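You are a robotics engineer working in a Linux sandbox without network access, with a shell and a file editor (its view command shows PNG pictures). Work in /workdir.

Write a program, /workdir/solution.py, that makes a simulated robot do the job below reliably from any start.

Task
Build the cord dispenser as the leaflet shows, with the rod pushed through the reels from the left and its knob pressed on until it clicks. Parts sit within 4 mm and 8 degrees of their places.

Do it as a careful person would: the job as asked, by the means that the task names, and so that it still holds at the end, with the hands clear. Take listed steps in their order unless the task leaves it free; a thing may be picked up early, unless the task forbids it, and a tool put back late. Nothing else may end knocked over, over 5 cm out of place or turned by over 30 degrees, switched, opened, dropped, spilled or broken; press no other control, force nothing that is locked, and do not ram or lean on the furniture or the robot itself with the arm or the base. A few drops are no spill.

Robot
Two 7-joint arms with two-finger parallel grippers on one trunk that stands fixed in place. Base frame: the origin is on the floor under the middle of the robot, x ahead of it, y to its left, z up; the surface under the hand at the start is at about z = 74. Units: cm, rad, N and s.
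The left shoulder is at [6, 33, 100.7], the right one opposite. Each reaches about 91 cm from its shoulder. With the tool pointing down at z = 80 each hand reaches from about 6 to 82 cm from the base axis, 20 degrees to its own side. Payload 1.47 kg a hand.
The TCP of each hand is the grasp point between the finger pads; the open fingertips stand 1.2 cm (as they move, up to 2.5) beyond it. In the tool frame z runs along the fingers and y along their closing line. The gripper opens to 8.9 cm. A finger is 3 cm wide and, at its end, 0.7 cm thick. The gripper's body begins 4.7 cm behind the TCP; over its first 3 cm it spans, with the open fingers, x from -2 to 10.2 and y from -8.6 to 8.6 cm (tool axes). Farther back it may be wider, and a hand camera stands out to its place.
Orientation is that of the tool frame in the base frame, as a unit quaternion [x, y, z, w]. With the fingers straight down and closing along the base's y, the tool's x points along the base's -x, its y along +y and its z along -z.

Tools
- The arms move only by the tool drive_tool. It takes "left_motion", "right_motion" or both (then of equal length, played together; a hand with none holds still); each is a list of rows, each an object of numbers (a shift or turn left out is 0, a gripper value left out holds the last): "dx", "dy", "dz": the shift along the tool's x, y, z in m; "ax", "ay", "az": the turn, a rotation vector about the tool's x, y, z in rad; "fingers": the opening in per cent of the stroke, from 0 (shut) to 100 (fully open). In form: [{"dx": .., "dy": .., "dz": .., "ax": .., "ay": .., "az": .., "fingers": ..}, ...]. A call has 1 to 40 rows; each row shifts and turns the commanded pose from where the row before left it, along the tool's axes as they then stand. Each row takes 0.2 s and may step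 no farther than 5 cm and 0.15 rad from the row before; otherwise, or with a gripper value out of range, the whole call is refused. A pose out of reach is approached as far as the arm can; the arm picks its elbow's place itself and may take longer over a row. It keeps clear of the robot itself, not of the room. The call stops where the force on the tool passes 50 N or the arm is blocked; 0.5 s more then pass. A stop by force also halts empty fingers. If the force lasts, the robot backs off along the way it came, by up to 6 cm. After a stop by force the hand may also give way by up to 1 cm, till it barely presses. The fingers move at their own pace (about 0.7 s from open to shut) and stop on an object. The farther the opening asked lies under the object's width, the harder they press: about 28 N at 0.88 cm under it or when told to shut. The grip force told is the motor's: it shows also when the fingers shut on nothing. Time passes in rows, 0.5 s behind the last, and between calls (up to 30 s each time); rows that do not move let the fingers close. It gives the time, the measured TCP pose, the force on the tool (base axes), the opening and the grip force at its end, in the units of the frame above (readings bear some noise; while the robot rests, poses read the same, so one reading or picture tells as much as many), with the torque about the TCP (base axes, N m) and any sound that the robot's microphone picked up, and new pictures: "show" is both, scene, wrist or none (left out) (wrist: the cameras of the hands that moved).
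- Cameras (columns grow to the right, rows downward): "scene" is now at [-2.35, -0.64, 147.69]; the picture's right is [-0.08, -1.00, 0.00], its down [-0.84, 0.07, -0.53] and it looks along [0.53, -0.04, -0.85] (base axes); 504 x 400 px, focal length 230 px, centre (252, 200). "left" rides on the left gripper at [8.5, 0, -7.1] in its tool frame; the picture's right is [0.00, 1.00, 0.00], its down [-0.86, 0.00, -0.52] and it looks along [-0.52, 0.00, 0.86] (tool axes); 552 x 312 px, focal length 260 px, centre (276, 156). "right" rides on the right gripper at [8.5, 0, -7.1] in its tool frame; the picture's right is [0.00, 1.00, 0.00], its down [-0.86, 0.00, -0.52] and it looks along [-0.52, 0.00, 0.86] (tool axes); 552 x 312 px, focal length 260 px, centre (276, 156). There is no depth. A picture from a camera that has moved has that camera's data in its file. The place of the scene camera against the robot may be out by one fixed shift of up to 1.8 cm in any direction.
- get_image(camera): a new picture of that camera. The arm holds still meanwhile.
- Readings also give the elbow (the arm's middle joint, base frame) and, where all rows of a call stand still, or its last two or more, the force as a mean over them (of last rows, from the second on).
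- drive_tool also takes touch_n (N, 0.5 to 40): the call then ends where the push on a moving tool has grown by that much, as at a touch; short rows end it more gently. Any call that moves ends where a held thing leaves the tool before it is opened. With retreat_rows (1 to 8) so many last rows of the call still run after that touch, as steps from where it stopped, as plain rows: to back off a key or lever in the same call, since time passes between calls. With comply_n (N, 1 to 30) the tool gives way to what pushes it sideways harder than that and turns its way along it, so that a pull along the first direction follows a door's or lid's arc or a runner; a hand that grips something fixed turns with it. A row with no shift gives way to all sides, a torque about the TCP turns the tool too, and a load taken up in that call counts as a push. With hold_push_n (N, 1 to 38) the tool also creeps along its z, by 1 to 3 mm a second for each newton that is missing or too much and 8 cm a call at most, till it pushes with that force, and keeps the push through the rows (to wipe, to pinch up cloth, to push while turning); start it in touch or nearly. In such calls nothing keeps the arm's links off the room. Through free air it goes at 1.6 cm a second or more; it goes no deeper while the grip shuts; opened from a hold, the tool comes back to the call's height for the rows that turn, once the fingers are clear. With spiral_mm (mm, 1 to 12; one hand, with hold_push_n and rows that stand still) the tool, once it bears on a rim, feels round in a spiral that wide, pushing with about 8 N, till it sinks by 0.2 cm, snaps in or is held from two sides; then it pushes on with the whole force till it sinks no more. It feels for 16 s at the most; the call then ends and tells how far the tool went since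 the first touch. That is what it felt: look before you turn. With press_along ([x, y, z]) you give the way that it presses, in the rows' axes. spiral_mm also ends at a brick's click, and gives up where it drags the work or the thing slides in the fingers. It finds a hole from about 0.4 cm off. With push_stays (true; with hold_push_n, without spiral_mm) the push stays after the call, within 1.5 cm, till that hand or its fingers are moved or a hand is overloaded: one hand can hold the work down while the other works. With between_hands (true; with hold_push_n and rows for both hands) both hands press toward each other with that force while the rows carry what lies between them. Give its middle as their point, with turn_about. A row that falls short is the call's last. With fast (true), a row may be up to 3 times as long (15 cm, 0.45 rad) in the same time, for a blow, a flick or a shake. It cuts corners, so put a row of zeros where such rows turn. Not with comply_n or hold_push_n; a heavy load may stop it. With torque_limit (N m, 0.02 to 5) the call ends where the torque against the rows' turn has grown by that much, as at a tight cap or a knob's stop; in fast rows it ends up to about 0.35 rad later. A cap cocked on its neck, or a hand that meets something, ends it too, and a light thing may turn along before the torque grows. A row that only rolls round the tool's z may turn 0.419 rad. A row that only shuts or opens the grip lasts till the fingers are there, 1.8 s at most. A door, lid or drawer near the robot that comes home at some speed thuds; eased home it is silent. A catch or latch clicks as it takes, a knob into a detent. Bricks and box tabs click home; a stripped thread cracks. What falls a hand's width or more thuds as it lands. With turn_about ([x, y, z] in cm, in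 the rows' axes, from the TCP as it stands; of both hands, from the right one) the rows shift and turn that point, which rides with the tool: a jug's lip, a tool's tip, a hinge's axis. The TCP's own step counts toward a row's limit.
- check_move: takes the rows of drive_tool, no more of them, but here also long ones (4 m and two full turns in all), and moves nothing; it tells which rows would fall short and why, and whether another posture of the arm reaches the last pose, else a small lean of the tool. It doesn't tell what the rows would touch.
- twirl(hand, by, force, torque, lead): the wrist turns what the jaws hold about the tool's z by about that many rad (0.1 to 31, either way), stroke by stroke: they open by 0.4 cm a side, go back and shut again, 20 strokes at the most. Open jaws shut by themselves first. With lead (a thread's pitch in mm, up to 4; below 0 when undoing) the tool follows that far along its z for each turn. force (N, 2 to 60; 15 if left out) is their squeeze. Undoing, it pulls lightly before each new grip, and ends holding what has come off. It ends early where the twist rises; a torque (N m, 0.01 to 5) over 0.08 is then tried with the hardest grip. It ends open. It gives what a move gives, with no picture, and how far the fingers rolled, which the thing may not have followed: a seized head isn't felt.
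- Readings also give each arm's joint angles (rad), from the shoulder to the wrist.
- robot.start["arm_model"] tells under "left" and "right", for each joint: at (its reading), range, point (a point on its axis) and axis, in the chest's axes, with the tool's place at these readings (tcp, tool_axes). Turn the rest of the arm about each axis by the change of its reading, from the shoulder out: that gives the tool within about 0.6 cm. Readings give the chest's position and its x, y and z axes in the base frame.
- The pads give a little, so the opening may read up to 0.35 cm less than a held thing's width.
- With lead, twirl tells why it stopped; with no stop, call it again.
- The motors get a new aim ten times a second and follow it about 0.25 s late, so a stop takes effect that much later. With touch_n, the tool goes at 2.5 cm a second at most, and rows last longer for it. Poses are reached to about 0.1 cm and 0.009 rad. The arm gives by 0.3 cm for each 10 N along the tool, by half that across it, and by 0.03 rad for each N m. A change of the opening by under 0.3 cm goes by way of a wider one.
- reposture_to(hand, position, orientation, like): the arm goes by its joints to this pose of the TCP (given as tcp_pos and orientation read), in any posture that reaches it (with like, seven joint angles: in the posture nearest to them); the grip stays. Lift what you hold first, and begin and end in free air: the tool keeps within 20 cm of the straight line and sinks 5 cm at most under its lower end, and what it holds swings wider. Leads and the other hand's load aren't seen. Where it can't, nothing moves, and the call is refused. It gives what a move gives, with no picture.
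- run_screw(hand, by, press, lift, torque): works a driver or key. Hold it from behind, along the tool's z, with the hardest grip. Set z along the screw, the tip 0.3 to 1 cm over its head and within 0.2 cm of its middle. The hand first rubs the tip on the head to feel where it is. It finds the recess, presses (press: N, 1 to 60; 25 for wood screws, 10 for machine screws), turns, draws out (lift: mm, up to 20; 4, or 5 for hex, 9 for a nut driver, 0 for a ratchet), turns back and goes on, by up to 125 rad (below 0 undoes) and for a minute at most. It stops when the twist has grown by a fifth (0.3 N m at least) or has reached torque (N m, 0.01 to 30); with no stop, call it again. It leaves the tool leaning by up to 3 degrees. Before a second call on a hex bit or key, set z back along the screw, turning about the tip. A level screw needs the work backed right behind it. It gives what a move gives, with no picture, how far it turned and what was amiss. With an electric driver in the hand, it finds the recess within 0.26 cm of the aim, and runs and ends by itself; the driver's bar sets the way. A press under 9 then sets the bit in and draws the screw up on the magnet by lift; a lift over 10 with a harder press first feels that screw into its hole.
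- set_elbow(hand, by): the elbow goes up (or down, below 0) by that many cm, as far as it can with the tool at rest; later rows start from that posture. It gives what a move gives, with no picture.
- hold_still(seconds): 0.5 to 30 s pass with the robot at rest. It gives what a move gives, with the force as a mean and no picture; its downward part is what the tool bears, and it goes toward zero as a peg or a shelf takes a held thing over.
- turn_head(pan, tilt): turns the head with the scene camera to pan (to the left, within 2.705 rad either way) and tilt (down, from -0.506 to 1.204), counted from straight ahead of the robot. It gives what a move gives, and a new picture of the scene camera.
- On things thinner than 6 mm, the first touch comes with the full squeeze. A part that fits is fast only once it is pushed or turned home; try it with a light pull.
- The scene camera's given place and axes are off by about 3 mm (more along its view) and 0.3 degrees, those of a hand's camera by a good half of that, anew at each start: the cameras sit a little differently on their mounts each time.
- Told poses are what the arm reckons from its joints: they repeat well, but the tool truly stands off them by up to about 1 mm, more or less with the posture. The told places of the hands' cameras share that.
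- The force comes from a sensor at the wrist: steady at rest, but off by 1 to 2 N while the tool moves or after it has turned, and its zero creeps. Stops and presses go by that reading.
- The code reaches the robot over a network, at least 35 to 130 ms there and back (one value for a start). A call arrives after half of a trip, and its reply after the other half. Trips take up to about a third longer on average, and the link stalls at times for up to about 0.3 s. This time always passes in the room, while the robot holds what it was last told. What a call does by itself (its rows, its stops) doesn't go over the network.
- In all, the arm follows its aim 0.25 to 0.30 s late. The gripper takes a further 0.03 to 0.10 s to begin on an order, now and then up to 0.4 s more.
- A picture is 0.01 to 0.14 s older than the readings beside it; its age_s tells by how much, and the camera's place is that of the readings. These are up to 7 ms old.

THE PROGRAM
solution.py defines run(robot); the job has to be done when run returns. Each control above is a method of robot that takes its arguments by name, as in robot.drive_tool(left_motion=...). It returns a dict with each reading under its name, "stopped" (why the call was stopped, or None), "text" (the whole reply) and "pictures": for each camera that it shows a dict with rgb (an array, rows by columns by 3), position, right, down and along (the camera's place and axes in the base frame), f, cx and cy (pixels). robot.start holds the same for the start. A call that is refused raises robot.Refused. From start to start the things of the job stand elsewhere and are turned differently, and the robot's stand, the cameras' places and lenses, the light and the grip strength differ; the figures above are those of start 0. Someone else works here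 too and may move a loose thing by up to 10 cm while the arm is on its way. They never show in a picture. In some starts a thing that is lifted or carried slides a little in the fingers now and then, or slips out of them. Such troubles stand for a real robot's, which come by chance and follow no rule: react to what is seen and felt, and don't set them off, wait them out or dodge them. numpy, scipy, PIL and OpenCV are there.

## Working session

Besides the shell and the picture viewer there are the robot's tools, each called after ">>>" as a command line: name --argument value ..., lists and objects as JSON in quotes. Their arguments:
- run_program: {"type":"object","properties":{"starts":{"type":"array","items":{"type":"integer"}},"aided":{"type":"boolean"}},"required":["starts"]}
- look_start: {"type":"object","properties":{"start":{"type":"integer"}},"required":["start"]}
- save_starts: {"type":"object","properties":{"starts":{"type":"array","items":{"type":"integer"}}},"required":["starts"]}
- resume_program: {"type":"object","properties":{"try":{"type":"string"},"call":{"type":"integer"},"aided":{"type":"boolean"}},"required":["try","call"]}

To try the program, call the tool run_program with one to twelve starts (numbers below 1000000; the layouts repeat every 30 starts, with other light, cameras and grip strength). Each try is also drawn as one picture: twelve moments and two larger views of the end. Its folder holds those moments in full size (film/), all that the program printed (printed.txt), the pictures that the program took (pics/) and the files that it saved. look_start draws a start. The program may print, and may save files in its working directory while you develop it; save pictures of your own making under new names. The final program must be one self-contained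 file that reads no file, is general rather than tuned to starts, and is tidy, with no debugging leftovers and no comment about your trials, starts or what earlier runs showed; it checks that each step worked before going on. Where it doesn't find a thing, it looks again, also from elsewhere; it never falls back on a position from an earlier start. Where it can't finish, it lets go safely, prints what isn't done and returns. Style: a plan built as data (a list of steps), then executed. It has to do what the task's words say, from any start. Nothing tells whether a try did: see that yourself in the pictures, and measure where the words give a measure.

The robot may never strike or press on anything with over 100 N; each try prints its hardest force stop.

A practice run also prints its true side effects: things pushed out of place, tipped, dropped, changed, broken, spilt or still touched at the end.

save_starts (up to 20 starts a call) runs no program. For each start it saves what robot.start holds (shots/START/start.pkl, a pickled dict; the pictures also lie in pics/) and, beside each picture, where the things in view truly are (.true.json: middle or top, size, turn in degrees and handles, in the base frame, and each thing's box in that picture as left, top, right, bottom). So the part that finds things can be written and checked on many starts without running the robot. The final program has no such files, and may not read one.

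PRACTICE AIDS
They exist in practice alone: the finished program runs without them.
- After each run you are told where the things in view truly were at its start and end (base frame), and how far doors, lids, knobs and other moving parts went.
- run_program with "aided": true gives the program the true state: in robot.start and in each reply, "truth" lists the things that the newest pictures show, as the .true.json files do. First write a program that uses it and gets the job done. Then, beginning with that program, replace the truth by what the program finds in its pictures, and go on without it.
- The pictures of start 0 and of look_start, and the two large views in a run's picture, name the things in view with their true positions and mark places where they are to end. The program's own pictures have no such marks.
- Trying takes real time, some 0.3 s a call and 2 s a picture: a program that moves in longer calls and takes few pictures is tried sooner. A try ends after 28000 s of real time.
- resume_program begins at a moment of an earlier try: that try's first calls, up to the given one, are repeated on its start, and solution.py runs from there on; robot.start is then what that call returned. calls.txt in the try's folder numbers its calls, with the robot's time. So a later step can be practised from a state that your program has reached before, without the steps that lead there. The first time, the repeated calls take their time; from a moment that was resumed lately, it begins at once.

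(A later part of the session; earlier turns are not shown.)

```bash
cd /workdir; grep -n "===" runs/017_start2/dev.log; sed -n '/=== step 4/,/=== step 5/p' runs/017_start2/dev.log | grep -v "^  view" | cut -c1-175
```

```text
1:=== step 0 parts found (after call 0)
24:=== step 1 base standing with its pins toward the robot (after call 4)
53:=== step 2 first divider in its slot (after call 17)
108:=== step 3 second divider in its slot (after call 37)
169:=== step 4 red reel in the left bay (after call 57)
209:=== step 4 red reel in the left bay (after call 75)
246:=== step 5 yellow reel in the middle bay (after call 87)
315:=== step 6 blue reel in the right bay (after call 115)
386:=== step 7 rod started from the left (after call 145)
418:=== step 7 rod started from the left (after call 156)
429:=== step 7 rod started from the left (after call 159)
440:=== step 7 rod started from the left (after call 162)
=== step 4 red reel in the left bay (after call 57)
> fetch red reel
> choose_way red reel
  way right->left cpu 0.6
> pick red reel
#58 t127.9 drive r n22 {} p[ 44.24 -25.67  85.07] F[ 2.4 -1.2  1.9] o7.8 g0.0 q3=-0.06 q7=-0.07   
#59 t129.0 drive r n2 {'show': 'wrist'} p[ 44.27 -25.63  84.41] F[ 2.2 -1.3  1.6] o7.8 g0.1 q3=-0.06 q7=-0.07   
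    fit red reel 0.78 moved [0.08 0.07 0.02] rot [ 0.03 -0.02 -0.  ] err[0.03 0.04 0.02]
#60 t130.4 drive r n1 {} p[ 44.32 -25.52  82.46] F[ 2.3 -1.5  1.8] o7.8 g0.1 q3=-0.06 q7=-0.08   
#61 t133.7 drive r n13 {'touch_n': 5, 'show': 'wrist'} p[ 44.37 -25.56  76.4 ] F[-0.2  0.   0.1] o7.8 g0.0 q3=-0.05 q7=-0.09   
    fit red reel 0.75 moved [-0.05 -0.02 -0.03] rot [ 0.04 -0.1  -0.  ] err[-0.02  0.02 -0.01]
#62 t135.8 drive r n2 {} p[ 44.36 -25.56  76.41] F[-0.2  0.   0.2] o5.59 g20.1 q3=-0.05 q7=-0.09   
#63 t137.6 drive r n5 {'show': 'wrist'} p[ 44.31 -25.58  81.49] F[ 0.  -0.1 -0.7] o5.59 g19.9 q3=-0.05 q7=-0.08   
    held1 red reel [0.76] first 0.76 n1 moved [0. 0. 0.] nominal+ [0. 0. 0.] rot [0. 0. 0.] err[0.11 0.02 0.06]
> pass_on red reel
#64 t140.8 drive r n12 {} p[ 36.03 -14.8   87.71] F[ 0.6 -1.5 -0.2] o5.59 g19.8 q3=-0.22 q7=-0.94   
#65 t141.9 drive r n2 {'show': 'wrist'} p[ 35.93 -14.84  85.49] F[ 0.6 -1.2 -0.2] o5.59 g20.5 q3=-0.23 q7=-1.02   
    held1 red reel [0.73] first 0.73 n1 moved [0. 0. 0.] nominal+ [0. 0. 0.] rot [0. 0. 0.] err[ 0.13 -0.03  0.03]
#66 t144.6 drive l n9 {} p[35.93 -9.21 93.2 ] F[-0.5  0.3  0.5] o7.8 g0.0 q3=0.40 q7=1.93   
#67 t145.7 drive l n2 {'show': 'wrist'} p[35.94 -9.35 93.21] F[-0.9  0.2  0. ] o7.8 g0.1 q3=0.40 q7=1.93   
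    fit red reel 0.79 moved [-0.09 -0.01  0.04] rot [-0.34 -0.04 -0.06] err[ 0.05 -0.04 -0.01]
#68 t148.7 drive l n11 {'touch_n': 5, 'show': 'wrist'} p[ 35.88 -11.95  88.94] F[0.2 0.2 0.5] o7.8 g0.0 q3=0.43 q7=1.90   
    fit red reel 0.82 moved [ 0.01 -0.02  0.01] rot [ 0.07 -0.01 -0.02] err[ 0.06 -0.06  0.  ]
#69 t150.8 drive l n7 {'touch_n': 5, 'show': 'none'} p[ 35.86 -13.46  86.23] F[0.1 0.  0.1] o7.8 g0.1 q3=0.43 q7=1.89   
#70 t152.3 drive l n2 {} p[ 35.86 -13.45  86.27] F[0.1 0.2 0.1] o5.56 g19.7 q3=0.43 q7=1.89   
#71 t153.6 drive r n2 {} p[ 35.95 -14.85  85.51] F[ 0.6 -1.3  0. ] o7.8 g0.0 q3=-0.23 q7=-1.02   
#72 t154.7 drive r n2 {} p[ 35.98 -21.81  89.52] F[ 0.7 -1.3  0.1] o7.8 g0.0 q3=-0.35 q7=-0.92   
> line_up red reel
> watch red reel
#73 t159.1 drive r n21 {} p[49.2  -9.47 89.62] F[ 1.  -0.3 -1. ] o8.87 g0.0 q3=0.03 q7=1.35 STOP row 18 (right hand): the force on the tool passed its limit at 54 N (the readi
< watch TROUBLE the robot refused reposture_to: it found no way there; nothing moved
< line_up TROUBLE the robot refused reposture_to: it found no way there; nothing moved
> recover
#75 t160.1 drive l n1 {} p[ 38.81 -10.3   87.94] F[ 0.2 -0.2 -0.5] o5.56 g18.4 q3=0.42 q7=1.89   
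=== step 4 red reel in the left bay (after call 75)
> fetch red reel
> line_up red reel
> watch red reel
#76 t162.2 drive r n7 {} p[54.74 -2.07 91.69] F[-0.1  0.3 -0.3] o8.87 g0.1 q3=0.04 q7=2.05   
#77 t163.3 drive r n2 {} p[54.79 -1.98 91.5 ] F[-0.1  0.  -0.7] o8.87 g0.0 q3=0.04 q7=2.03   
#78 t167.1 drive l n15 {} p[58.05  8.85 87.72] F[ 0.1 -0.7 -0.7] o5.56 g19.3 q3=0.30 q7=2.10   
#79 t168.2 drive l n2 {'show': 'wrist'} p[58.03  8.81 87.89] F[ 0.5 -0.3 -1.1] o5.56 g18.9 q3=0.30 q7=2.10   
    held1 red reel [0.85] first 0.85 n1 moved [0. 0. 0.] nominal+ [0. 0. 0.] rot [0. 0. 0.] err[ 0.03 -0.1   0.01]
    fit base 0.81 moved [ 0.02 -0.01  0.01] rot [-0.02 -0.01 -0.  ] err[ 0.06 -0.1   0.09]
    fit base 0.73 moved [ 0.09  0.12 -0.02] rot [-0.18 -0.    0.05] err[0.15 0.03 0.07]
    held2 red reel [0.81] first 0.81 n1 moved [ 0.03 -0.   -0.  ] nominal+ [ 0.03 -0.   -0.  ] rot [-0.    0.48 -0.14] err[ 0.03 -0.07  0.01]
    offset red reel [-0.08 -0.01  7.89] rot [-0.04  0.02  0.57]
#81 t170.9 drive l n8 {'touch_n': 5, 'show': 'wrist'} p[58.03  8.83 84.92] F[ 0.  -0.1 -0.1] o5.56 g19.3 q3=0.28 q7=2.11   
    held1 red reel [0.84] first 0.84 n1 moved [0. 0. 0.] nominal+ [ 0.03 -0.   -0.  ] rot [-0.    0.48 -0.14] err[ 0.03 -0.05 -0.06]
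    fit base 0.89 moved [ 0.02 -0.    0.02] rot [-0.09  0.02  0.05] err[ 0.08 -0.1   0.1 ]
    fit base 0.69 moved [ 0.07  0.11 -0.01] rot [-0.08  0.02 -0.06] err[0.15 0.02 0.09]
    held2 red reel [0.78] first 0.78 n1 moved [-0.01 -0.    0.02] nominal+ [ 0.01 -0.    0.02] rot [-0.    0.64 -0.12] err[ 0.02 -0.06  0.02]
    offset red reel [-0.07 -0.03  4.9 ] rot [-0.02  0.26  0.5 ]
#83 t172.2 drive l n1 {} p[58.02  8.81 84.79] F[ 0.1 -0.1 -0.1] o5.56 g19.1 q3=0.29 q7=2.10   
#84 t177.3 drive l n21 {'touch_n': 5} p[58.    8.79 79.97] F[-0.4 -0.2  0.4] o5.56 g19.9 q3=0.26 q7=2.11 STOP row 21 (left hand): touch asked; the   
    offset red reel [-0.01 -0.04 -0.05] rot [-0.09 -0.15  0.02]
    offset red reel [-0.01 -0.04 -0.05] rot [-0.09 -0.15  0.02]
> let_go red reel base
#85 t178.6 drive l n2 {} p[58.    8.8  79.96] F[-0.1 -0.4  0. ] o6.89 g0.1 q3=0.26 q7=2.11   
#86 t180.2 drive l n5 {'show': 'wrist'} p[57.99  8.7  87.95] F[ 0.  -0.2 -0.3] o6.89 g0.1 q3=0.28 q7=2.08   
> check_seated red reel
    fit base 0.81 moved [-0.04  0.01  0.03] rot [-0.07  0.01 -0.19] err[ 0.04 -0.09  0.1 ]
    fit base 0.68 moved [ 0.11  0.1  -0.02] rot [-0.11  0.    0.13] err[0.15 0.02 0.08]
    fit red reel 0.65 moved [-0.04  0.   -0.04] rot [-0.59  0.   -0.32] err[-0.02 -0.02 -0.02]
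    offset red reel [-0.   -0.04 -0.04] rot [ 0.   -0.58 -0.32]
=== step 5 yellow reel in the middle bay (after call 87)
```

```bash
cd /workdir && wc -l dev/src/*.py dev/hooks.py && ls runs | tail -5
```

```text
   91 dev/src/1_geometry.py
  186 dev/src/2_shapes.py
  299 dev/src/3_vision.py
  142 dev/src/4_arms.py
  134 dev/src/5_world.py
   45 dev/src/6_grips.py
  319 dev/src/7_hands.py
  225 dev/src/8_job.py
  139 dev/hooks.py
 1580 total
015_start2
016_start1
016_start2
016_start3
017_start2
```

```bash
cd /workdir && cat dev/src/1_geometry.py dev/src/2_shapes.py
```

```text
"""Builds the cord dispenser: base, dividers, reels, rod, knob and comb, in the leaflet's order.

Lengths are in cm and angles in rad. A pose is a 4 x 4 matrix. Parts are found by fitting their
shapes to the pictures of the hand cameras, which are first calibrated on their own fingers.
"""
import collections
import functools
import itertools

import cv2
import numpy as np
from scipy.spatial import ConvexHull
from scipy.spatial.transform import Rotation

PI = np.pi
TABLE = 74.0
TABLE_AREA = ((15.0, 95.0), (-60.0, 52.0))
X, Y, Z = np.eye(3)


class Trouble(Exception):
    """A step did not work out and has to be tried again."""


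# ---------------------------------------------------------------- poses

def unit(v):
    return np.asarray(v, float) / np.linalg.norm(v)


def pose(position=(0, 0, 0), axes=np.eye(3)):
    out = np.eye(4)
    out[:3, :3], out[:3, 3] = axes, position
    return out


def shift(x=0.0, y=0.0, z=0.0):
    return pose((x, y, z))


def turn(axis, angle=1.0):
    return pose(axes=Rotation.from_rotvec(np.asarray(axis, float) * angle).as_matrix())


def inverse(a):
    return pose(-a[:3, :3].T @ a[:3, 3], a[:3, :3].T)


def apply(a, points):
    return np.asarray(points, float) @ a[:3, :3].T + a[:3, 3]


def turn_between(a, b):
    """The rotation vector, in the axes of a, that takes a to b."""
    return Rotation.from_matrix(a[:3, :3].T @ b[:3, :3]).as_rotvec()


def gap(a, b):
    return float(np.linalg.norm(a[:3, 3] - b[:3, 3]))


def alike(a, b, distance, angle):
    return gap(a, b) < distance and np.linalg.norm(turn_between(a, b)) < angle


def angle_between(u, v):
    return float(np.arccos(np.clip(unit(u) @ unit(v), -1, 1)))


def heading(a):
    return float(np.arctan2(a[1, 0], a[0, 0]))


def wrap(angle):
    return (angle + PI) % (2 * PI) - PI


def blend(a, b, share):
    between = a @ turn(turn_between(a, b), share)
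    return pose(a[:3, 3] + share * (b[:3, 3] - a[:3, 3]), between[:3, :3])


def frame(origin, z, x_hint):
    """The pose at origin with the given z axis and its x axis nearest to x_hint."""
    z = unit(z)
    y = unit(np.cross(z, x_hint))
    return pose(origin, np.column_stack([np.cross(y, z), y, z]))


DOWN = turn(Y, PI)


# ---------------------------------------------------------------- shapes

class Block:
    """A convex solid."""

    def __init__(self, corners):
        self.corners = np.asarray(corners, float)
        planes = ConvexHull(self.corners).equations
        self.planes = planes[np.unique(planes.round(4) + 0.0, axis=0, return_index=True)[1]]
        self.middle = self.corners.mean(0)
        self.radius = np.linalg.norm(self.corners - self.middle, axis=1).max()

    def distance(self, points):
        return (points @ self.planes[:, :3].T + self.planes[:, 3]).max(1)

    def outside(self, points):
        """How far all the points lie beyond one face."""
        return (points @ self.planes[:, :3].T + self.planes[:, 3]).min(0).max()

    def edges(self):
        on = np.abs(self.corners @ self.planes[:, :3].T + self.planes[:, 3]) < 1e-3
        return [(self.corners[i], self.corners[j]) for i, j in itertools.combinations(range(len(on)), 2)
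                if (on[i] & on[j]).sum() >= 2]

    def hides(self, points, eye, skin):
        start = points @ self.planes[:, :3].T + self.planes[:, 3] + skin
        rate = (eye - points) @ self.planes[:, :3].T + 1e-12
        enter = np.where(rate < 0, -start / rate, 0).max(1)
        leave = np.where(rate > 0, -start / rate, 1).min(1)
        return np.maximum(enter, 0) < np.minimum(leave, 1)


def box(xs, ys, zs):
    return Block(list(itertools.product(xs, ys, zs)))


def both(half, middle=0.0):
    return middle - half, middle + half


def line(a, b, spacing=0.35):
    """Rows of point and tangent along a straight edge."""
    a, b = np.asarray(a, float), np.asarray(b, float)
    count = max(2, int(np.linalg.norm(b - a) / spacing))
    share = (np.arange(count)[:, None] + 0.5) / count
    return np.hstack([a + share * (b - a), np.tile(unit(b - a), (count, 1))])


def ring(radius, z, count=0, place=np.eye(4)):
    """Rows of point and tangent along a circle round the z axis of place."""
    count = count or max(14, int(radius * 20))
    t = np.arange(count) * 2 * PI / count
    c, s, zero = np.cos(t), np.sin(t), np.zeros(count)
    return np.hstack([apply(place, np.c_[radius * c, radius * s, zero + z]), np.c_[-s, c, zero] @ place[:3, :3].T])


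class Shape:
    """Blocks with sharp edges, cones (z0, r0, z1, r1) round the z axis, and further visible edges."""

    def __init__(self, colour, blocks=(), cones=(), marks=(), stances=(), paint=None):
        self.colour, self.cones, self.stances, self.round = colour, cones, stances, not blocks
        edges = list(marks)
        for block in blocks:
            rows = np.vstack([line(a, b) for a, b in block.edges()])
            for other in blocks:
                if other is not block:
                    rows = rows[other.distance(rows[:, :3]) > 0.01]
            edges.append(rows)
        self.edges = np.vstack(edges)
        self.blocks = list(blocks) + [Block(np.vstack([ring(r0, z0, 16), ring(r1, z1, 16)])[:, :3])
                                      for z0, r0, z1, r1 in cones]
        self.corners = np.vstack([block.corners for block in self.blocks])
        self.middle = (self.corners.min(0) + self.corners.max(0)) / 2
        self.radius = np.linalg.norm(self.corners - self.middle, axis=1).max()
        self.paint = paint or [block.corners for block in self.blocks]
        self.painted = ConvexHull(np.vstack(self.paint)).area / 4

    def settled(self, place):
        """The pose at the height at which the shape rests on the table, if it is turned as in one of its stances."""
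        for stance, _ in self.stances:
            if abs(stance[2, 2] - place[2, 2]) < 0.05 and abs(TABLE + stance[2, 3] - place[2, 3]) < 0.35:
                return shift(z=TABLE + stance[2, 3] - place[2, 3]) @ place
        return place

    def outline(self, eye):
        """All edges, with the cones' contours as seen from eye."""
        rows = [self.edges]
        away = max(np.hypot(eye[0], eye[1]), 1e-6)
        toward = np.array([eye[0], eye[1], 0]) / away
        for z0, r0, z1, r1 in self.cones:
            cos = (r0 + (r1 - r0) * (eye[2] - z0) / (z1 - z0)) / away
            if abs(cos) < 1:
                for side in (1, -1):
                    out = cos * toward + side * np.sqrt(1 - cos * cos) * np.cross(Z, toward)
                    rows.append(line(z0 * Z + r0 * out, z1 * Z + r1 * out, 0.25))
        return np.vstack(rows)


# The base's x points to its right, y to its back and z up from the table.
AXLE_Y, AXLE_Z = 1.15, 4.9
PLATE_Z, SLOT_Z, WALL_X, WALL_Z, RAIL_Y, RAIL_Z = 1.4, 1.55, 7.0, 6.2, 3.7, 3.3
SLOT_X, BAY_X, PIN_X, PIN_Y = 2.15, 4.27, 6.4, -4.25
REEL_R, REEL_W, REEL_Z = 2.8, 3.0, 4.6
ROD_LENGTH, KNOB_R, KNOB_LENGTH = 15.6, 1.1, 2.2
ALONG_AXLE = shift(0, AXLE_Y, AXLE_Z) @ turn(Y, PI / 2)
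UPRIGHT = np.eye(4)


def base_shape():
    blocks, marks = [box(both(8.5), both(5.65), (0.15, PLATE_Z))], []
    for s in (1, -1):
        blocks.append(box((6 * s, WALL_X * s), both(RAIL_Y, AXLE_Y), (PLATE_Z, WALL_Z)))
        blocks.append(box(both(6), (AXLE_Y + 2.9 * s, AXLE_Y + RAIL_Y * s), (PLATE_Z, RAIL_Z)))
        for span in ((-6, -SLOT_X - 0.44), both(SLOT_X - 0.44), (SLOT_X + 0.44, 6)):
            blocks.append(Block([(x, AXLE_Y + y * s, z) for x in span
                                 for y, z in ((0.97, 1.48), (2.9, 1.48), (2.9, RAIL_Z))]))
        marks += [ring(0.54, 6 * s, place=ALONG_AXLE), ring(0.68, WALL_X * s, place=ALONG_AXLE)]
    return Shape("wood", blocks, marks=marks, stances=[(UPRIGHT, 2 * PI)])


def divider_shape():
    spans = (((-2.85, -0.8), 3.7), ((-0.8, 0.8), 2.3), ((0.8, 2.85), 3.7))
    return Shape("teal", [box(both(0.4), ys, (0, top)) for ys, top in spans],
                 stances=[(UPRIGHT, PI), (shift(z=0.4) @ turn(Y, PI / 2), 2 * PI)])


def comb_shape():
    teeth = [box((a * s, b * s), both(0.8), (2, 3)) for a, b in ((0.3, 3.95), (4.55, 5.5)) for s in (1, -1)]
    holes = [ring(0.34, z, place=shift(PIN_X * s)) for s in (1, -1) for z in (0, 2)]
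    return Shape("teal", [box(both(7.4), both(0.8), (0, 2))] + teeth, marks=holes,
                 stances=[(UPRIGHT, PI), (shift(z=0.8) @ turn(X, PI / 2), 2 * PI), (shift(z=3) @ turn(X, PI), PI)])


def reel_shape(colour):
    half, inner = REEL_W / 2, REEL_W / 2 - 0.23
    faces = [ring(r, z) for r in (REEL_R, 2.4, 1.1, 0.76) for z in both(half)]
    faces += [ring(r, z) for r in (REEL_R, 2.6) for z in both(inner)]
    cones = [(-half, REEL_R, -inner, REEL_R), (-inner, 2.6, inner, 2.6), (inner, REEL_R, half, REEL_R)]
    paint = [np.vstack([ring(2.5, z, 16) for z in both(half - 0.1)])[:, :3]]
    return Shape(colour, cones=cones, marks=faces, paint=paint,
                 stances=[(shift(z=half), 0), (shift(z=REEL_R) @ turn(Y, PI / 2), PI)])


def knob_shape(cones=(), marks=(), stances=()):
    """The knob and the rod's head have their open face at z = 0 and their closed end below it."""
    own = [(-KNOB_LENGTH, 0.82, -1.85, KNOB_R), (-1.85, KNOB_R, 0, KNOB_R)]
    rims = [ring(0.82, -KNOB_LENGTH), ring(KNOB_R, -1.85), ring(KNOB_R, 0)]
    return Shape("brown", cones=own + list(cones), marks=rims + list(marks), stances=stances,
                 paint=[np.vstack(rims)[:, :3]])


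def leaflet_print():
    """Points on the leaflet's leaning sheet, and for each whether a strongly coloured drawing covers it."""
    drawings = (((-19, -11), (16.5, 21)), ((-7.5, -2.5), (17.5, 22.5)), ((2, 7.5), (19.2, 22.5)),
                ((-14.7, -12.6), (4.8, 7)), ((-12.6, -10.4), (11.4, 13.4)), ((-7.2, -1), (4.9, 7.3)),
                ((1.3, 9.2), (4.3, 9.2)), ((11, 19.5), (3.6, 9.2)))
    grid = list(itertools.product(np.arange(-22, 23, 1.7), np.arange(0.5, 24, 1.7)))
    drawn = [any(a < u < b and c < v < d for (a, b), (c, d) in drawings) for u, v in grid]
    return apply(shift(0, -9.15, 0.68) @ turn(X, 1.05), [(u, v, 0) for u, v in grid]), np.array(drawn)


def leaflet_shape():
    section = ((-10.3, 0), (-10.3, 1), (4.8, 27.5), (6.5, 27.5), (10, 0))
    return Shape("print", [Block([(x, y, z) for x in both(22) for y, z in section])])


SHAPES = {
    "base": base_shape(),
    "red reel": reel_shape("red"),
    "yellow reel": reel_shape("yellow"),
    "blue reel": reel_shape("blue"),
    "yellow case": Shape("yellow", [box(both(3.8), both(2.3), (0, 1.7))], stances=[(UPRIGHT, PI)]),
    "green case": Shape("green", [box(both(3.8), both(2.3), (0, 1.7))], stances=[(UPRIGHT, PI)]),
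    "comb": comb_shape(),
    "rest": Shape("brown", [box(both(7.5), both(5.5), (0, 0.8))], stances=[(UPRIGHT, 2 * PI)]),
    "first divider": divider_shape(),
    "second divider": divider_shape(),
    "rod": knob_shape([(0, 0.49, ROD_LENGTH - 0.7, 0.49), (ROD_LENGTH - 0.7, 0.49, ROD_LENGTH, 0.18)],
                      [ring(0.18, ROD_LENGTH, 8)], [(shift(z=KNOB_R) @ turn(Y, PI / 2 + 0.04), 2 * PI)]),
    "knob": knob_shape(stances=[(DOWN, 0)]),
    "leaflet": leaflet_shape(),
}
ON_REST = {"first divider": shift(3.5, -2.27, 0.8), "second divider": shift(-3.5, -2.27, 0.8),
           "rod": shift(-7.9, 3.7, 2.7) @ turn(Y, PI / 2)}
```

```bash
cd /workdir && cat dev/src/3_vision.py
```

```text
# ---------------------------------------------------------------- pictures

CAMERA_MOUNT = pose((8.5, 0, -7.056), Rotation.from_rotvec((-0.4258, -0.4258, 1.5277)).as_matrix())

# Hue range in degrees and the saturation from which a pixel counts half.
COLOURS = {"wood": (22, 38, 0.28), "brown": (8, 34, 0.24), "red": (-18, 10, 0.36), "yellow": (38, 60, 0.45),
           "green": (105, 155, 0.28), "teal": (163, 200, 0.24), "blue": (208, 240, 0.28), "print": (-30, 330, 0.36)}

ON_TABLE = np.array([3, 3, 0.05, 0.003, 0.003, 0.5])
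LOOSE = np.array([1, 1, 1, 0.25, 0.25, 0.25])
IN_FINGERS = np.array([0.6, 0.03, 0.6, 0.012, 0.2, 0.012])
AT_REST = np.array([0.03, 0.03, 0.03, 0.012, 0.012, 0.012])


def fingertip(opening):
    """How far the fingertips stand beyond the TCP."""
    return float(np.interp(opening, (0, 1.8, 3.6, 5.3, 6.2, 7.1, 8, 8.9), (2.45, 2.5, 2.43, 2.24, 2.06, 1.83, 1.55, 1.2)))


@functools.cache
def finger_blocks(opening):
    tip, half, blocks = fingertip(opening), opening / 2, []
    for s in (1, -1):
        blocks.append(box(both(1.5), (half * s, (half + 0.75) * s), (tip - 5.2, tip)))
        blocks.append(box(both(0.9), (half * s + 0.1 * s, (half + 1.4) * s), (tip - 5.5, tip - 2.3)))
        blocks.append(Block([(x, y * s, z) for x in both(1.9) for y, z in (
            (half + 0.3, tip - 4.9), (half + 1.9, tip - 4.9), (half + 4.1, tip - 7), (half + 4.1, -10), (0.3, -10))]))
    return blocks


class View:
    """A picture with its camera's pose and the solids (pose, blocks) that stand in front of things."""

    def __init__(self, picture, camera, screens=()):
        self.rgb = np.asarray(picture["rgb"])
        self.camera, self.screens = camera, list(screens)
        self.focal, self.centre = picture["f"], np.array([picture["cx"], picture["cy"]]) - 0.5
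        self.height, self.width = self.rgb.shape[:2]
        self.smooth = cv2.GaussianBlur(self.rgb.astype(np.float32), (0, 0), 0.6)
        self.open = self.uncovered(self.screens)
        top, low = self.smooth.max(2), self.smooth.min(2)
        grey = self.smooth[(top - low < 0.35 * top) & (top > 45) & (top < 245) & self.open]
        if len(grey) < 500:
            grey = np.full((1, 3), 128.0)
        self.level = float(np.median(grey))
        tint = np.median(grey / grey.mean(1, keepdims=True), axis=0).astype(np.float32)
        self.hsv = cv2.cvtColor(self.smooth / tint, cv2.COLOR_RGB2HSV)
        self.masks = {}

    @property
    def eye(self):
        return self.camera[:3, 3]

    def project(self, points):
        local = (points - self.eye) @ self.camera[:3, :3]
        return local[:, :2] / np.maximum(local[:, 2:], 0.5) * self.focal + self.centre

    def on_level(self, pixels, z):
        """Where the rays through these pixels meet the height z."""
        rays = np.c_[(np.atleast_2d(pixels) - self.centre) / self.focal, np.ones(len(np.atleast_2d(pixels)))]
        rays = rays @ self.camera[:3, :3].T
        return self.eye + rays * (z - self.eye[2]) / np.minimum(rays[:, 2:], -0.02)

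    def within(self, pixels, margin=2):
        return ((pixels >= margin) & (pixels < np.array([self.width, self.height]) - 1 - margin)).all(1)

    def shows(self, shape, place):
        """The share of a shape that lies in the picture and clear of the hands."""
        points = apply(place, shape.edges[:, :3])
        pixels = self.project(points)
        columns, rows = pixels[self.within(pixels) & ((points - self.eye) @ self.camera[:3, 2] > 2)].astype(int).T
        return self.open[rows, columns].sum() / len(points)

    def draw(self, place, corner_sets, scale=1.0):
        canvas = np.zeros((int(self.height * scale), int(self.width * scale)), np.uint8)
        for corners in corner_sets:
            points = apply(place, corners)
            if ((points - self.eye) @ self.camera[:3, 2]).max() > 1:
                pixels = ((self.project(points) + 0.5) * scale - 0.5) * 8
                cv2.fillConvexPoly(canvas, cv2.convexHull(np.round(pixels).astype(np.int32)), 1, shift=3)
        return canvas

    def uncovered(self, solids):
        covered = np.zeros((self.height, self.width), np.uint8)
        for place, blocks in solids:
            covered |= self.draw(place, [block.corners for block in blocks])
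        return cv2.dilate(covered, np.ones((3, 3), np.uint8)) == 0

    def mask(self, colour):
        """How much each pixel is of this colour, from 0 to 1."""
        if colour not in self.masks:
            low, high, strength = COLOURS[colour]
            hue, saturation, value = np.moveaxis(self.hsv, 2, 0)
            hue, shade = (hue + 30) % 360 - 30, np.clip(0.5 * (55 - value), 0, 15)
            self.masks[colour] = (np.clip((np.minimum(hue - low, high - hue) + shade) / 4 + 0.5, 0, 1)
                                  * np.clip((saturation - strength) / 0.16 + 0.5, 0, 1)
                                  * np.clip((value - 8) / 10, 0, 1)).astype(np.float32)
        return self.masks[colour]

    def edge_offsets(self, pixels, normals, reach):
        """Along each normal: the offset of the likeliest edge within reach, and its strength."""
        steps = np.arange(-reach - 1, reach + 1.01, 0.5)
        profile = 0
        for aside in (-1, 0, 1):
            at = pixels + aside * normals[:, ::-1] * (1, -1)
            grid = (at[:, None] + steps[None, :, None] * normals[:, None]).astype(np.float32)
            profile = profile + cv2.remap(self.smooth, grid[..., 0], grid[..., 1], cv2.INTER_LINEAR,
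                                          borderMode=cv2.BORDER_REPLICATE) / 3
        slope = np.linalg.norm(profile[:, 2:] - profile[:, :-2], axis=2) * 110 / self.level
        steps = steps[1:-1]
        peak = (slope[:, 1:-1] >= slope[:, :-2]) & (slope[:, 1:-1] >= slope[:, 2:])
        best = (peak * np.sqrt(slope[:, 1:-1]) * np.exp(-0.5 * (steps[1:-1] / reach) ** 2)).argmax(1) + 1
        rows = np.arange(len(slope))
        a, b, c = (slope[rows, best + k] for k in (-1, 0, 1))
        offsets = steps[best] + 0.5 * np.clip(0.5 * (a - c) / np.minimum(a - 2 * b + c, -1e-6), -1, 1)
        return offsets, peak[rows, best - 1] * np.clip((b - 2.5) / 9, 0, 1)


def hidden(points, eye, solids, skin):
    out = np.zeros(len(points), bool)
    for place, blocks in solids:
        back = inverse(place)
        local, local_eye = apply(back, points), apply(back, eye)
        for block in blocks:
            out |= block.hides(local, local_eye, skin)
    return out


def visible_edges(shape, place, view, others):
    """Rows of point and tangent, in the shape's frame, of the edges that the view shows."""
    rows = shape.outline(apply(inverse(place), view.eye))
    points = apply(place, rows[:, :3])
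    keep = view.within(view.project(points)) & ((points - view.eye) @ view.camera[:3, 2] > 2)
    rows, points = rows[keep], points[keep]
    return rows[~(hidden(points, view.eye, [(place, shape.blocks)], 0.05)
                  | hidden(points, view.eye, list(others) + view.screens, -0.03))]


def edge_matches(rows, place, view, reach):
    """For each edge point: the matching pixel, the normal there, the misfit and the strength of the edge."""
    points = apply(place, rows[:, :3])
    pixels = view.project(points)
    along = view.project(points + 0.01 * rows[:, 3:] @ place[:3, :3].T) - pixels
    normals = along[:, ::-1] * (-1, 1) / (np.linalg.norm(along, axis=1, keepdims=True) + 1e-12)
    nearness = max(1.0, 17 / np.linalg.norm(points.mean(0) - view.eye))
    offsets, strength = view.edge_offsets(pixels, normals, reach * nearness)
    return pixels + offsets[:, None] * normals, normals, offsets / nearness, strength


def refine(shape, place, views, spread, axes=np.eye(3), others=(), reaches=(5, 3, 2, 1.5), anchor=None):
    """Moves the shape onto the views' edges. spread tells how far it may shift and turn along axes from anchor."""
    anchor = place if anchor is None else anchor
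    for reach in reaches:
        matches = []
        for view in views:
            rows = visible_edges(shape, place, view, others)
            if len(rows) > 5:
                matches.append((view, rows[:, :3]) + edge_matches(rows, place, view, reach))
        for _ in range(3):
            middle = apply(place, shape.middle)
            drift = np.r_[(middle - apply(anchor, shape.middle)) @ axes,
                          anchor[:3, :3] @ turn_between(anchor, place) @ axes]
            normal, gradient = np.diag(spread ** -2.0), drift / spread ** 2
            if shape.round:
                normal[3:, 3:] += 1e6 * np.outer(place[:3, 2] @ axes, place[:3, 2] @ axes)
            for view, local, targets, normals, _, strength in matches:
                points = apply(place, local)
                seen = (points - view.eye) @ view.camera[:3, :3]
                residual = ((view.project(points) - targets) * normals).sum(1)
                push = np.c_[normals, -(normals * seen[:, :2]).sum(1) / seen[:, 2]] * view.focal / seen[:, 2:]
                push = push @ view.camera[:3, :3].T
                jacobian = np.hstack([push @ axes, np.cross(points - middle, push) @ axes])
                weight = strength / (1 + (residual / max(0.5, reach / 3)) ** 2) * min(1, 60 / len(points)) / 0.3
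                normal = normal + jacobian.T @ (jacobian * weight[:, None])
                gradient = gradient + jacobian.T @ (weight * residual)
            step = -np.linalg.solve(normal, gradient)
            place = pose(middle + axes @ step[:3]) @ turn(axes @ step[3:]) @ pose(-middle) @ place
    return place


def agreement(shape, place, view, others=(), trust=0.0):
    """From 0 to 1: how well edges and colour in the view bear the shape out. None if too little of it shows.

    trust is the least that the colour counts for.
    """
    rows = visible_edges(shape, place, view, others)
    if len(rows) < 0.12 * len(shape.edges):
        return None
    _, _, offsets, strength = edge_matches(rows, place, view, 3)
    edges = np.mean(strength / (1 + offsets ** 4))
    probes = apply(place, np.vstack([shape.middle, 0.8 * shape.edges[::4, :3] + 0.2 * shape.middle]))
    in_front = [(p, [b for b in blocks if hidden(probes, view.eye, [(p, [b])], 0.05).any()]) for p, blocks in others]
    area = (view.draw(place, shape.paint) > 0) & view.open & view.uncovered(in_front)
    if area.sum() < 25:
        return None
    return float(edges * np.clip(view.mask(shape.colour)[area].mean() / 0.55, trust, 1))


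def outline_votes(shape, place, view, evidence, scale, reach):
    """Slides the shape's outline over the colour evidence: the best score and the place that gives it."""
    inside = view.draw(place, shape.paint, scale)
    if inside.sum() < 6:
        return -1.0, place
    x, y, w, h = cv2.boundingRect(inside)
    rim = max(2, int(0.12 * np.sqrt(inside.sum())))
    inside = np.pad(inside[y:y + h, x:x + w], rim)
    band = cv2.dilate(inside, np.ones((2 * rim + 1,) * 2, np.uint8)) - inside
    template = (inside / inside.sum() - 0.6 * band / band.sum()).astype(np.float32)
    pad = reach + rim
    window = cv2.copyMakeBorder(evidence, pad, pad, pad, pad, cv2.BORDER_CONSTANT)[y:y + h + 2 * pad, x:x + w + 2 * pad]
    _, score, _, best = cv2.minMaxLoc(cv2.matchTemplate(window, template, cv2.TM_CCORR))
    middle = apply(place, shape.middle)
    moved = view.on_level(view.project(middle[None]) + (np.array(best) - reach) / scale, middle[2])[0]
    return score, pose(moved - middle) @ place


def colour_spots(shape, view, mask):
    """The middles of a mask's patches over the table, those nearest to the shape's size first."""
    count, _, stats, centres = cv2.connectedComponentsWithStats((mask > 0.5).astype(np.uint8))
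    spots = []
    for area, centre in zip(stats[1:, cv2.CC_STAT_AREA], centres[1:]):
        spot = view.on_level(centre, TABLE + 1.5)[0]
        share = area * (np.linalg.norm(spot - view.eye) / view.focal) ** 2 / shape.painted
        if 0.12 < share < 12 and all(a < v < b for v, (a, b) in zip(spot, TABLE_AREA)):
            spots.append((abs(np.log(share)), spot))
    return [spot for _, spot in sorted(spots, key=lambda item: item[0])]


def candidates(shape, view, stances, others=(), keep=4):
    """Rough poses of a shape on the table, from the patches of its colour that no other thing explains."""
    free = view.open & view.uncovered(others)
    mask = view.mask(shape.colour) * free
    scale = 0.5 if shape.radius > 5 else 1.0
    evidence = cv2.resize(np.where(free, mask, 0.3).astype(np.float32), None, fx=scale, fy=scale,
                          interpolation=cv2.INTER_AREA)
    found, paint_middle = [], np.vstack(shape.paint).mean(0)
    for spot, (stance, period) in itertools.product(colour_spots(shape, view, mask)[:5], stances):
        reach = int(min(0.6 * shape.radius, 5) * view.focal / np.linalg.norm(spot - view.eye) * scale) + 1
        for yaw in np.arange(0, period, PI / 18) if period else [0]:
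            place = turn(Z, yaw) @ stance
            place = shift(*(spot - apply(place, paint_middle))[:2], TABLE) @ place
            found.append(outline_votes(shape, place, view, evidence, scale, reach))
    return distinct([place for score, place in sorted(found, key=lambda item: -item[0]) if score > 0.15], keep)


def distinct(places, keep):
    chosen = []
    for place in places:
        if len(chosen) < keep and all(gap(place, p) > 2 or np.linalg.norm(turn_between(place, p)) > 0.45 for p in chosen):
            chosen.append(place)
    return chosen


def find_leaflet(views, others):
    """The pose, facing the robot, at which the leaflet's drawings best explain the leftover colour, or None."""
    points, drawn = leaflet_print()
    masks = [cv2.GaussianBlur(view.mask("print"), (0, 0), 1.5) * view.uncovered(others) for view in views]

    def best_of(xs, ys, yaws):
        spots, found = np.array([(x, y, TABLE) for x in xs for y in ys]), []
        for yaw in yaws:
            placed, votes = (spots[:, None] + apply(turn(Z, yaw), points)).reshape(-1, 3), 0
            for view, mask in zip(views, masks):
                pixels = view.project(placed).astype(np.float32).reshape(len(spots), -1, 2)
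                seen, coloured = (cv2.remap(np.float32(image), pixels, None, cv2.INTER_NEAREST)
                                  for image in (view.open, mask * view.open))
                votes = votes + np.where(drawn, coloured - 0.2 * seen, -0.4 * coloured).sum(1)
            found.append((votes.max(), *spots[votes.argmax(), :2], yaw))
        return max(found)

    _, x, y, yaw = best_of(np.arange(56, 100, 2), np.arange(-26, 28, 2), np.arange(-0.4, 0.41, 0.1) - PI / 2)
    nearby = np.linspace(-1, 1, 7)
    votes, x, y, yaw = best_of(x + 1.5 * nearby, y + 1.5 * nearby, yaw + 0.08 * nearby)
    return shift(x, y, TABLE) @ turn(Z, yaw) if votes > 7 else None


def finger_edges(opening):
    """The edges that the fingers show against the background."""
    half, tip, rows = opening / 2, fingertip(opening) - 0.15, []
    for s in (1, -1):
        rows += [line((1.5, (half + 0.25) * s, tip), (1.5, (half + 0.68) * s, tip), 0.09),
                 line((1.5, (half + 0.765) * s, tip - 0.15), (1.5, (half + 0.765) * s, tip - 2), 0.13),
                 line((1.1, half * s, tip), (-1.2, half * s, tip), 0.16),
                 line((-1.443, half * s, tip - 0.3), (-1.443, half * s, tip - 2.8), 0.17),
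                 line((0.8, (half + 1.386) * s, tip - 2.6), (0.8, (half + 1.386) * s, tip - 4.4), 0.15)]
    return np.vstack(rows)


def camera_on_fingers(pictures, opening):
    """The camera's true pose in the tool frame, from pictures of the open fingers, and how well they fit."""
    fingers = Shape(None, cones=[(-9, 0.1, -8.9, 0.1)], marks=[finger_edges(opening)])
    fingers.middle, fingers.round = CAMERA_MOUNT[:3, 3], False
    views = [View(picture, CAMERA_MOUNT) for picture in pictures]
    place = refine(fingers, UPRIGHT, views, np.array([0.4, 0.4, 0.4, 0.003, 0.003, 0.003]),
                   reaches=(12, 9, 6, 4, 3, 2, 1.5))
    fits = [edge_matches(fingers.edges, place, view, 3)[2:] for view in views]
    return inverse(place) @ CAMERA_MOUNT, float(np.mean([s / (1 + o ** 4) for o, s in fits]))
```

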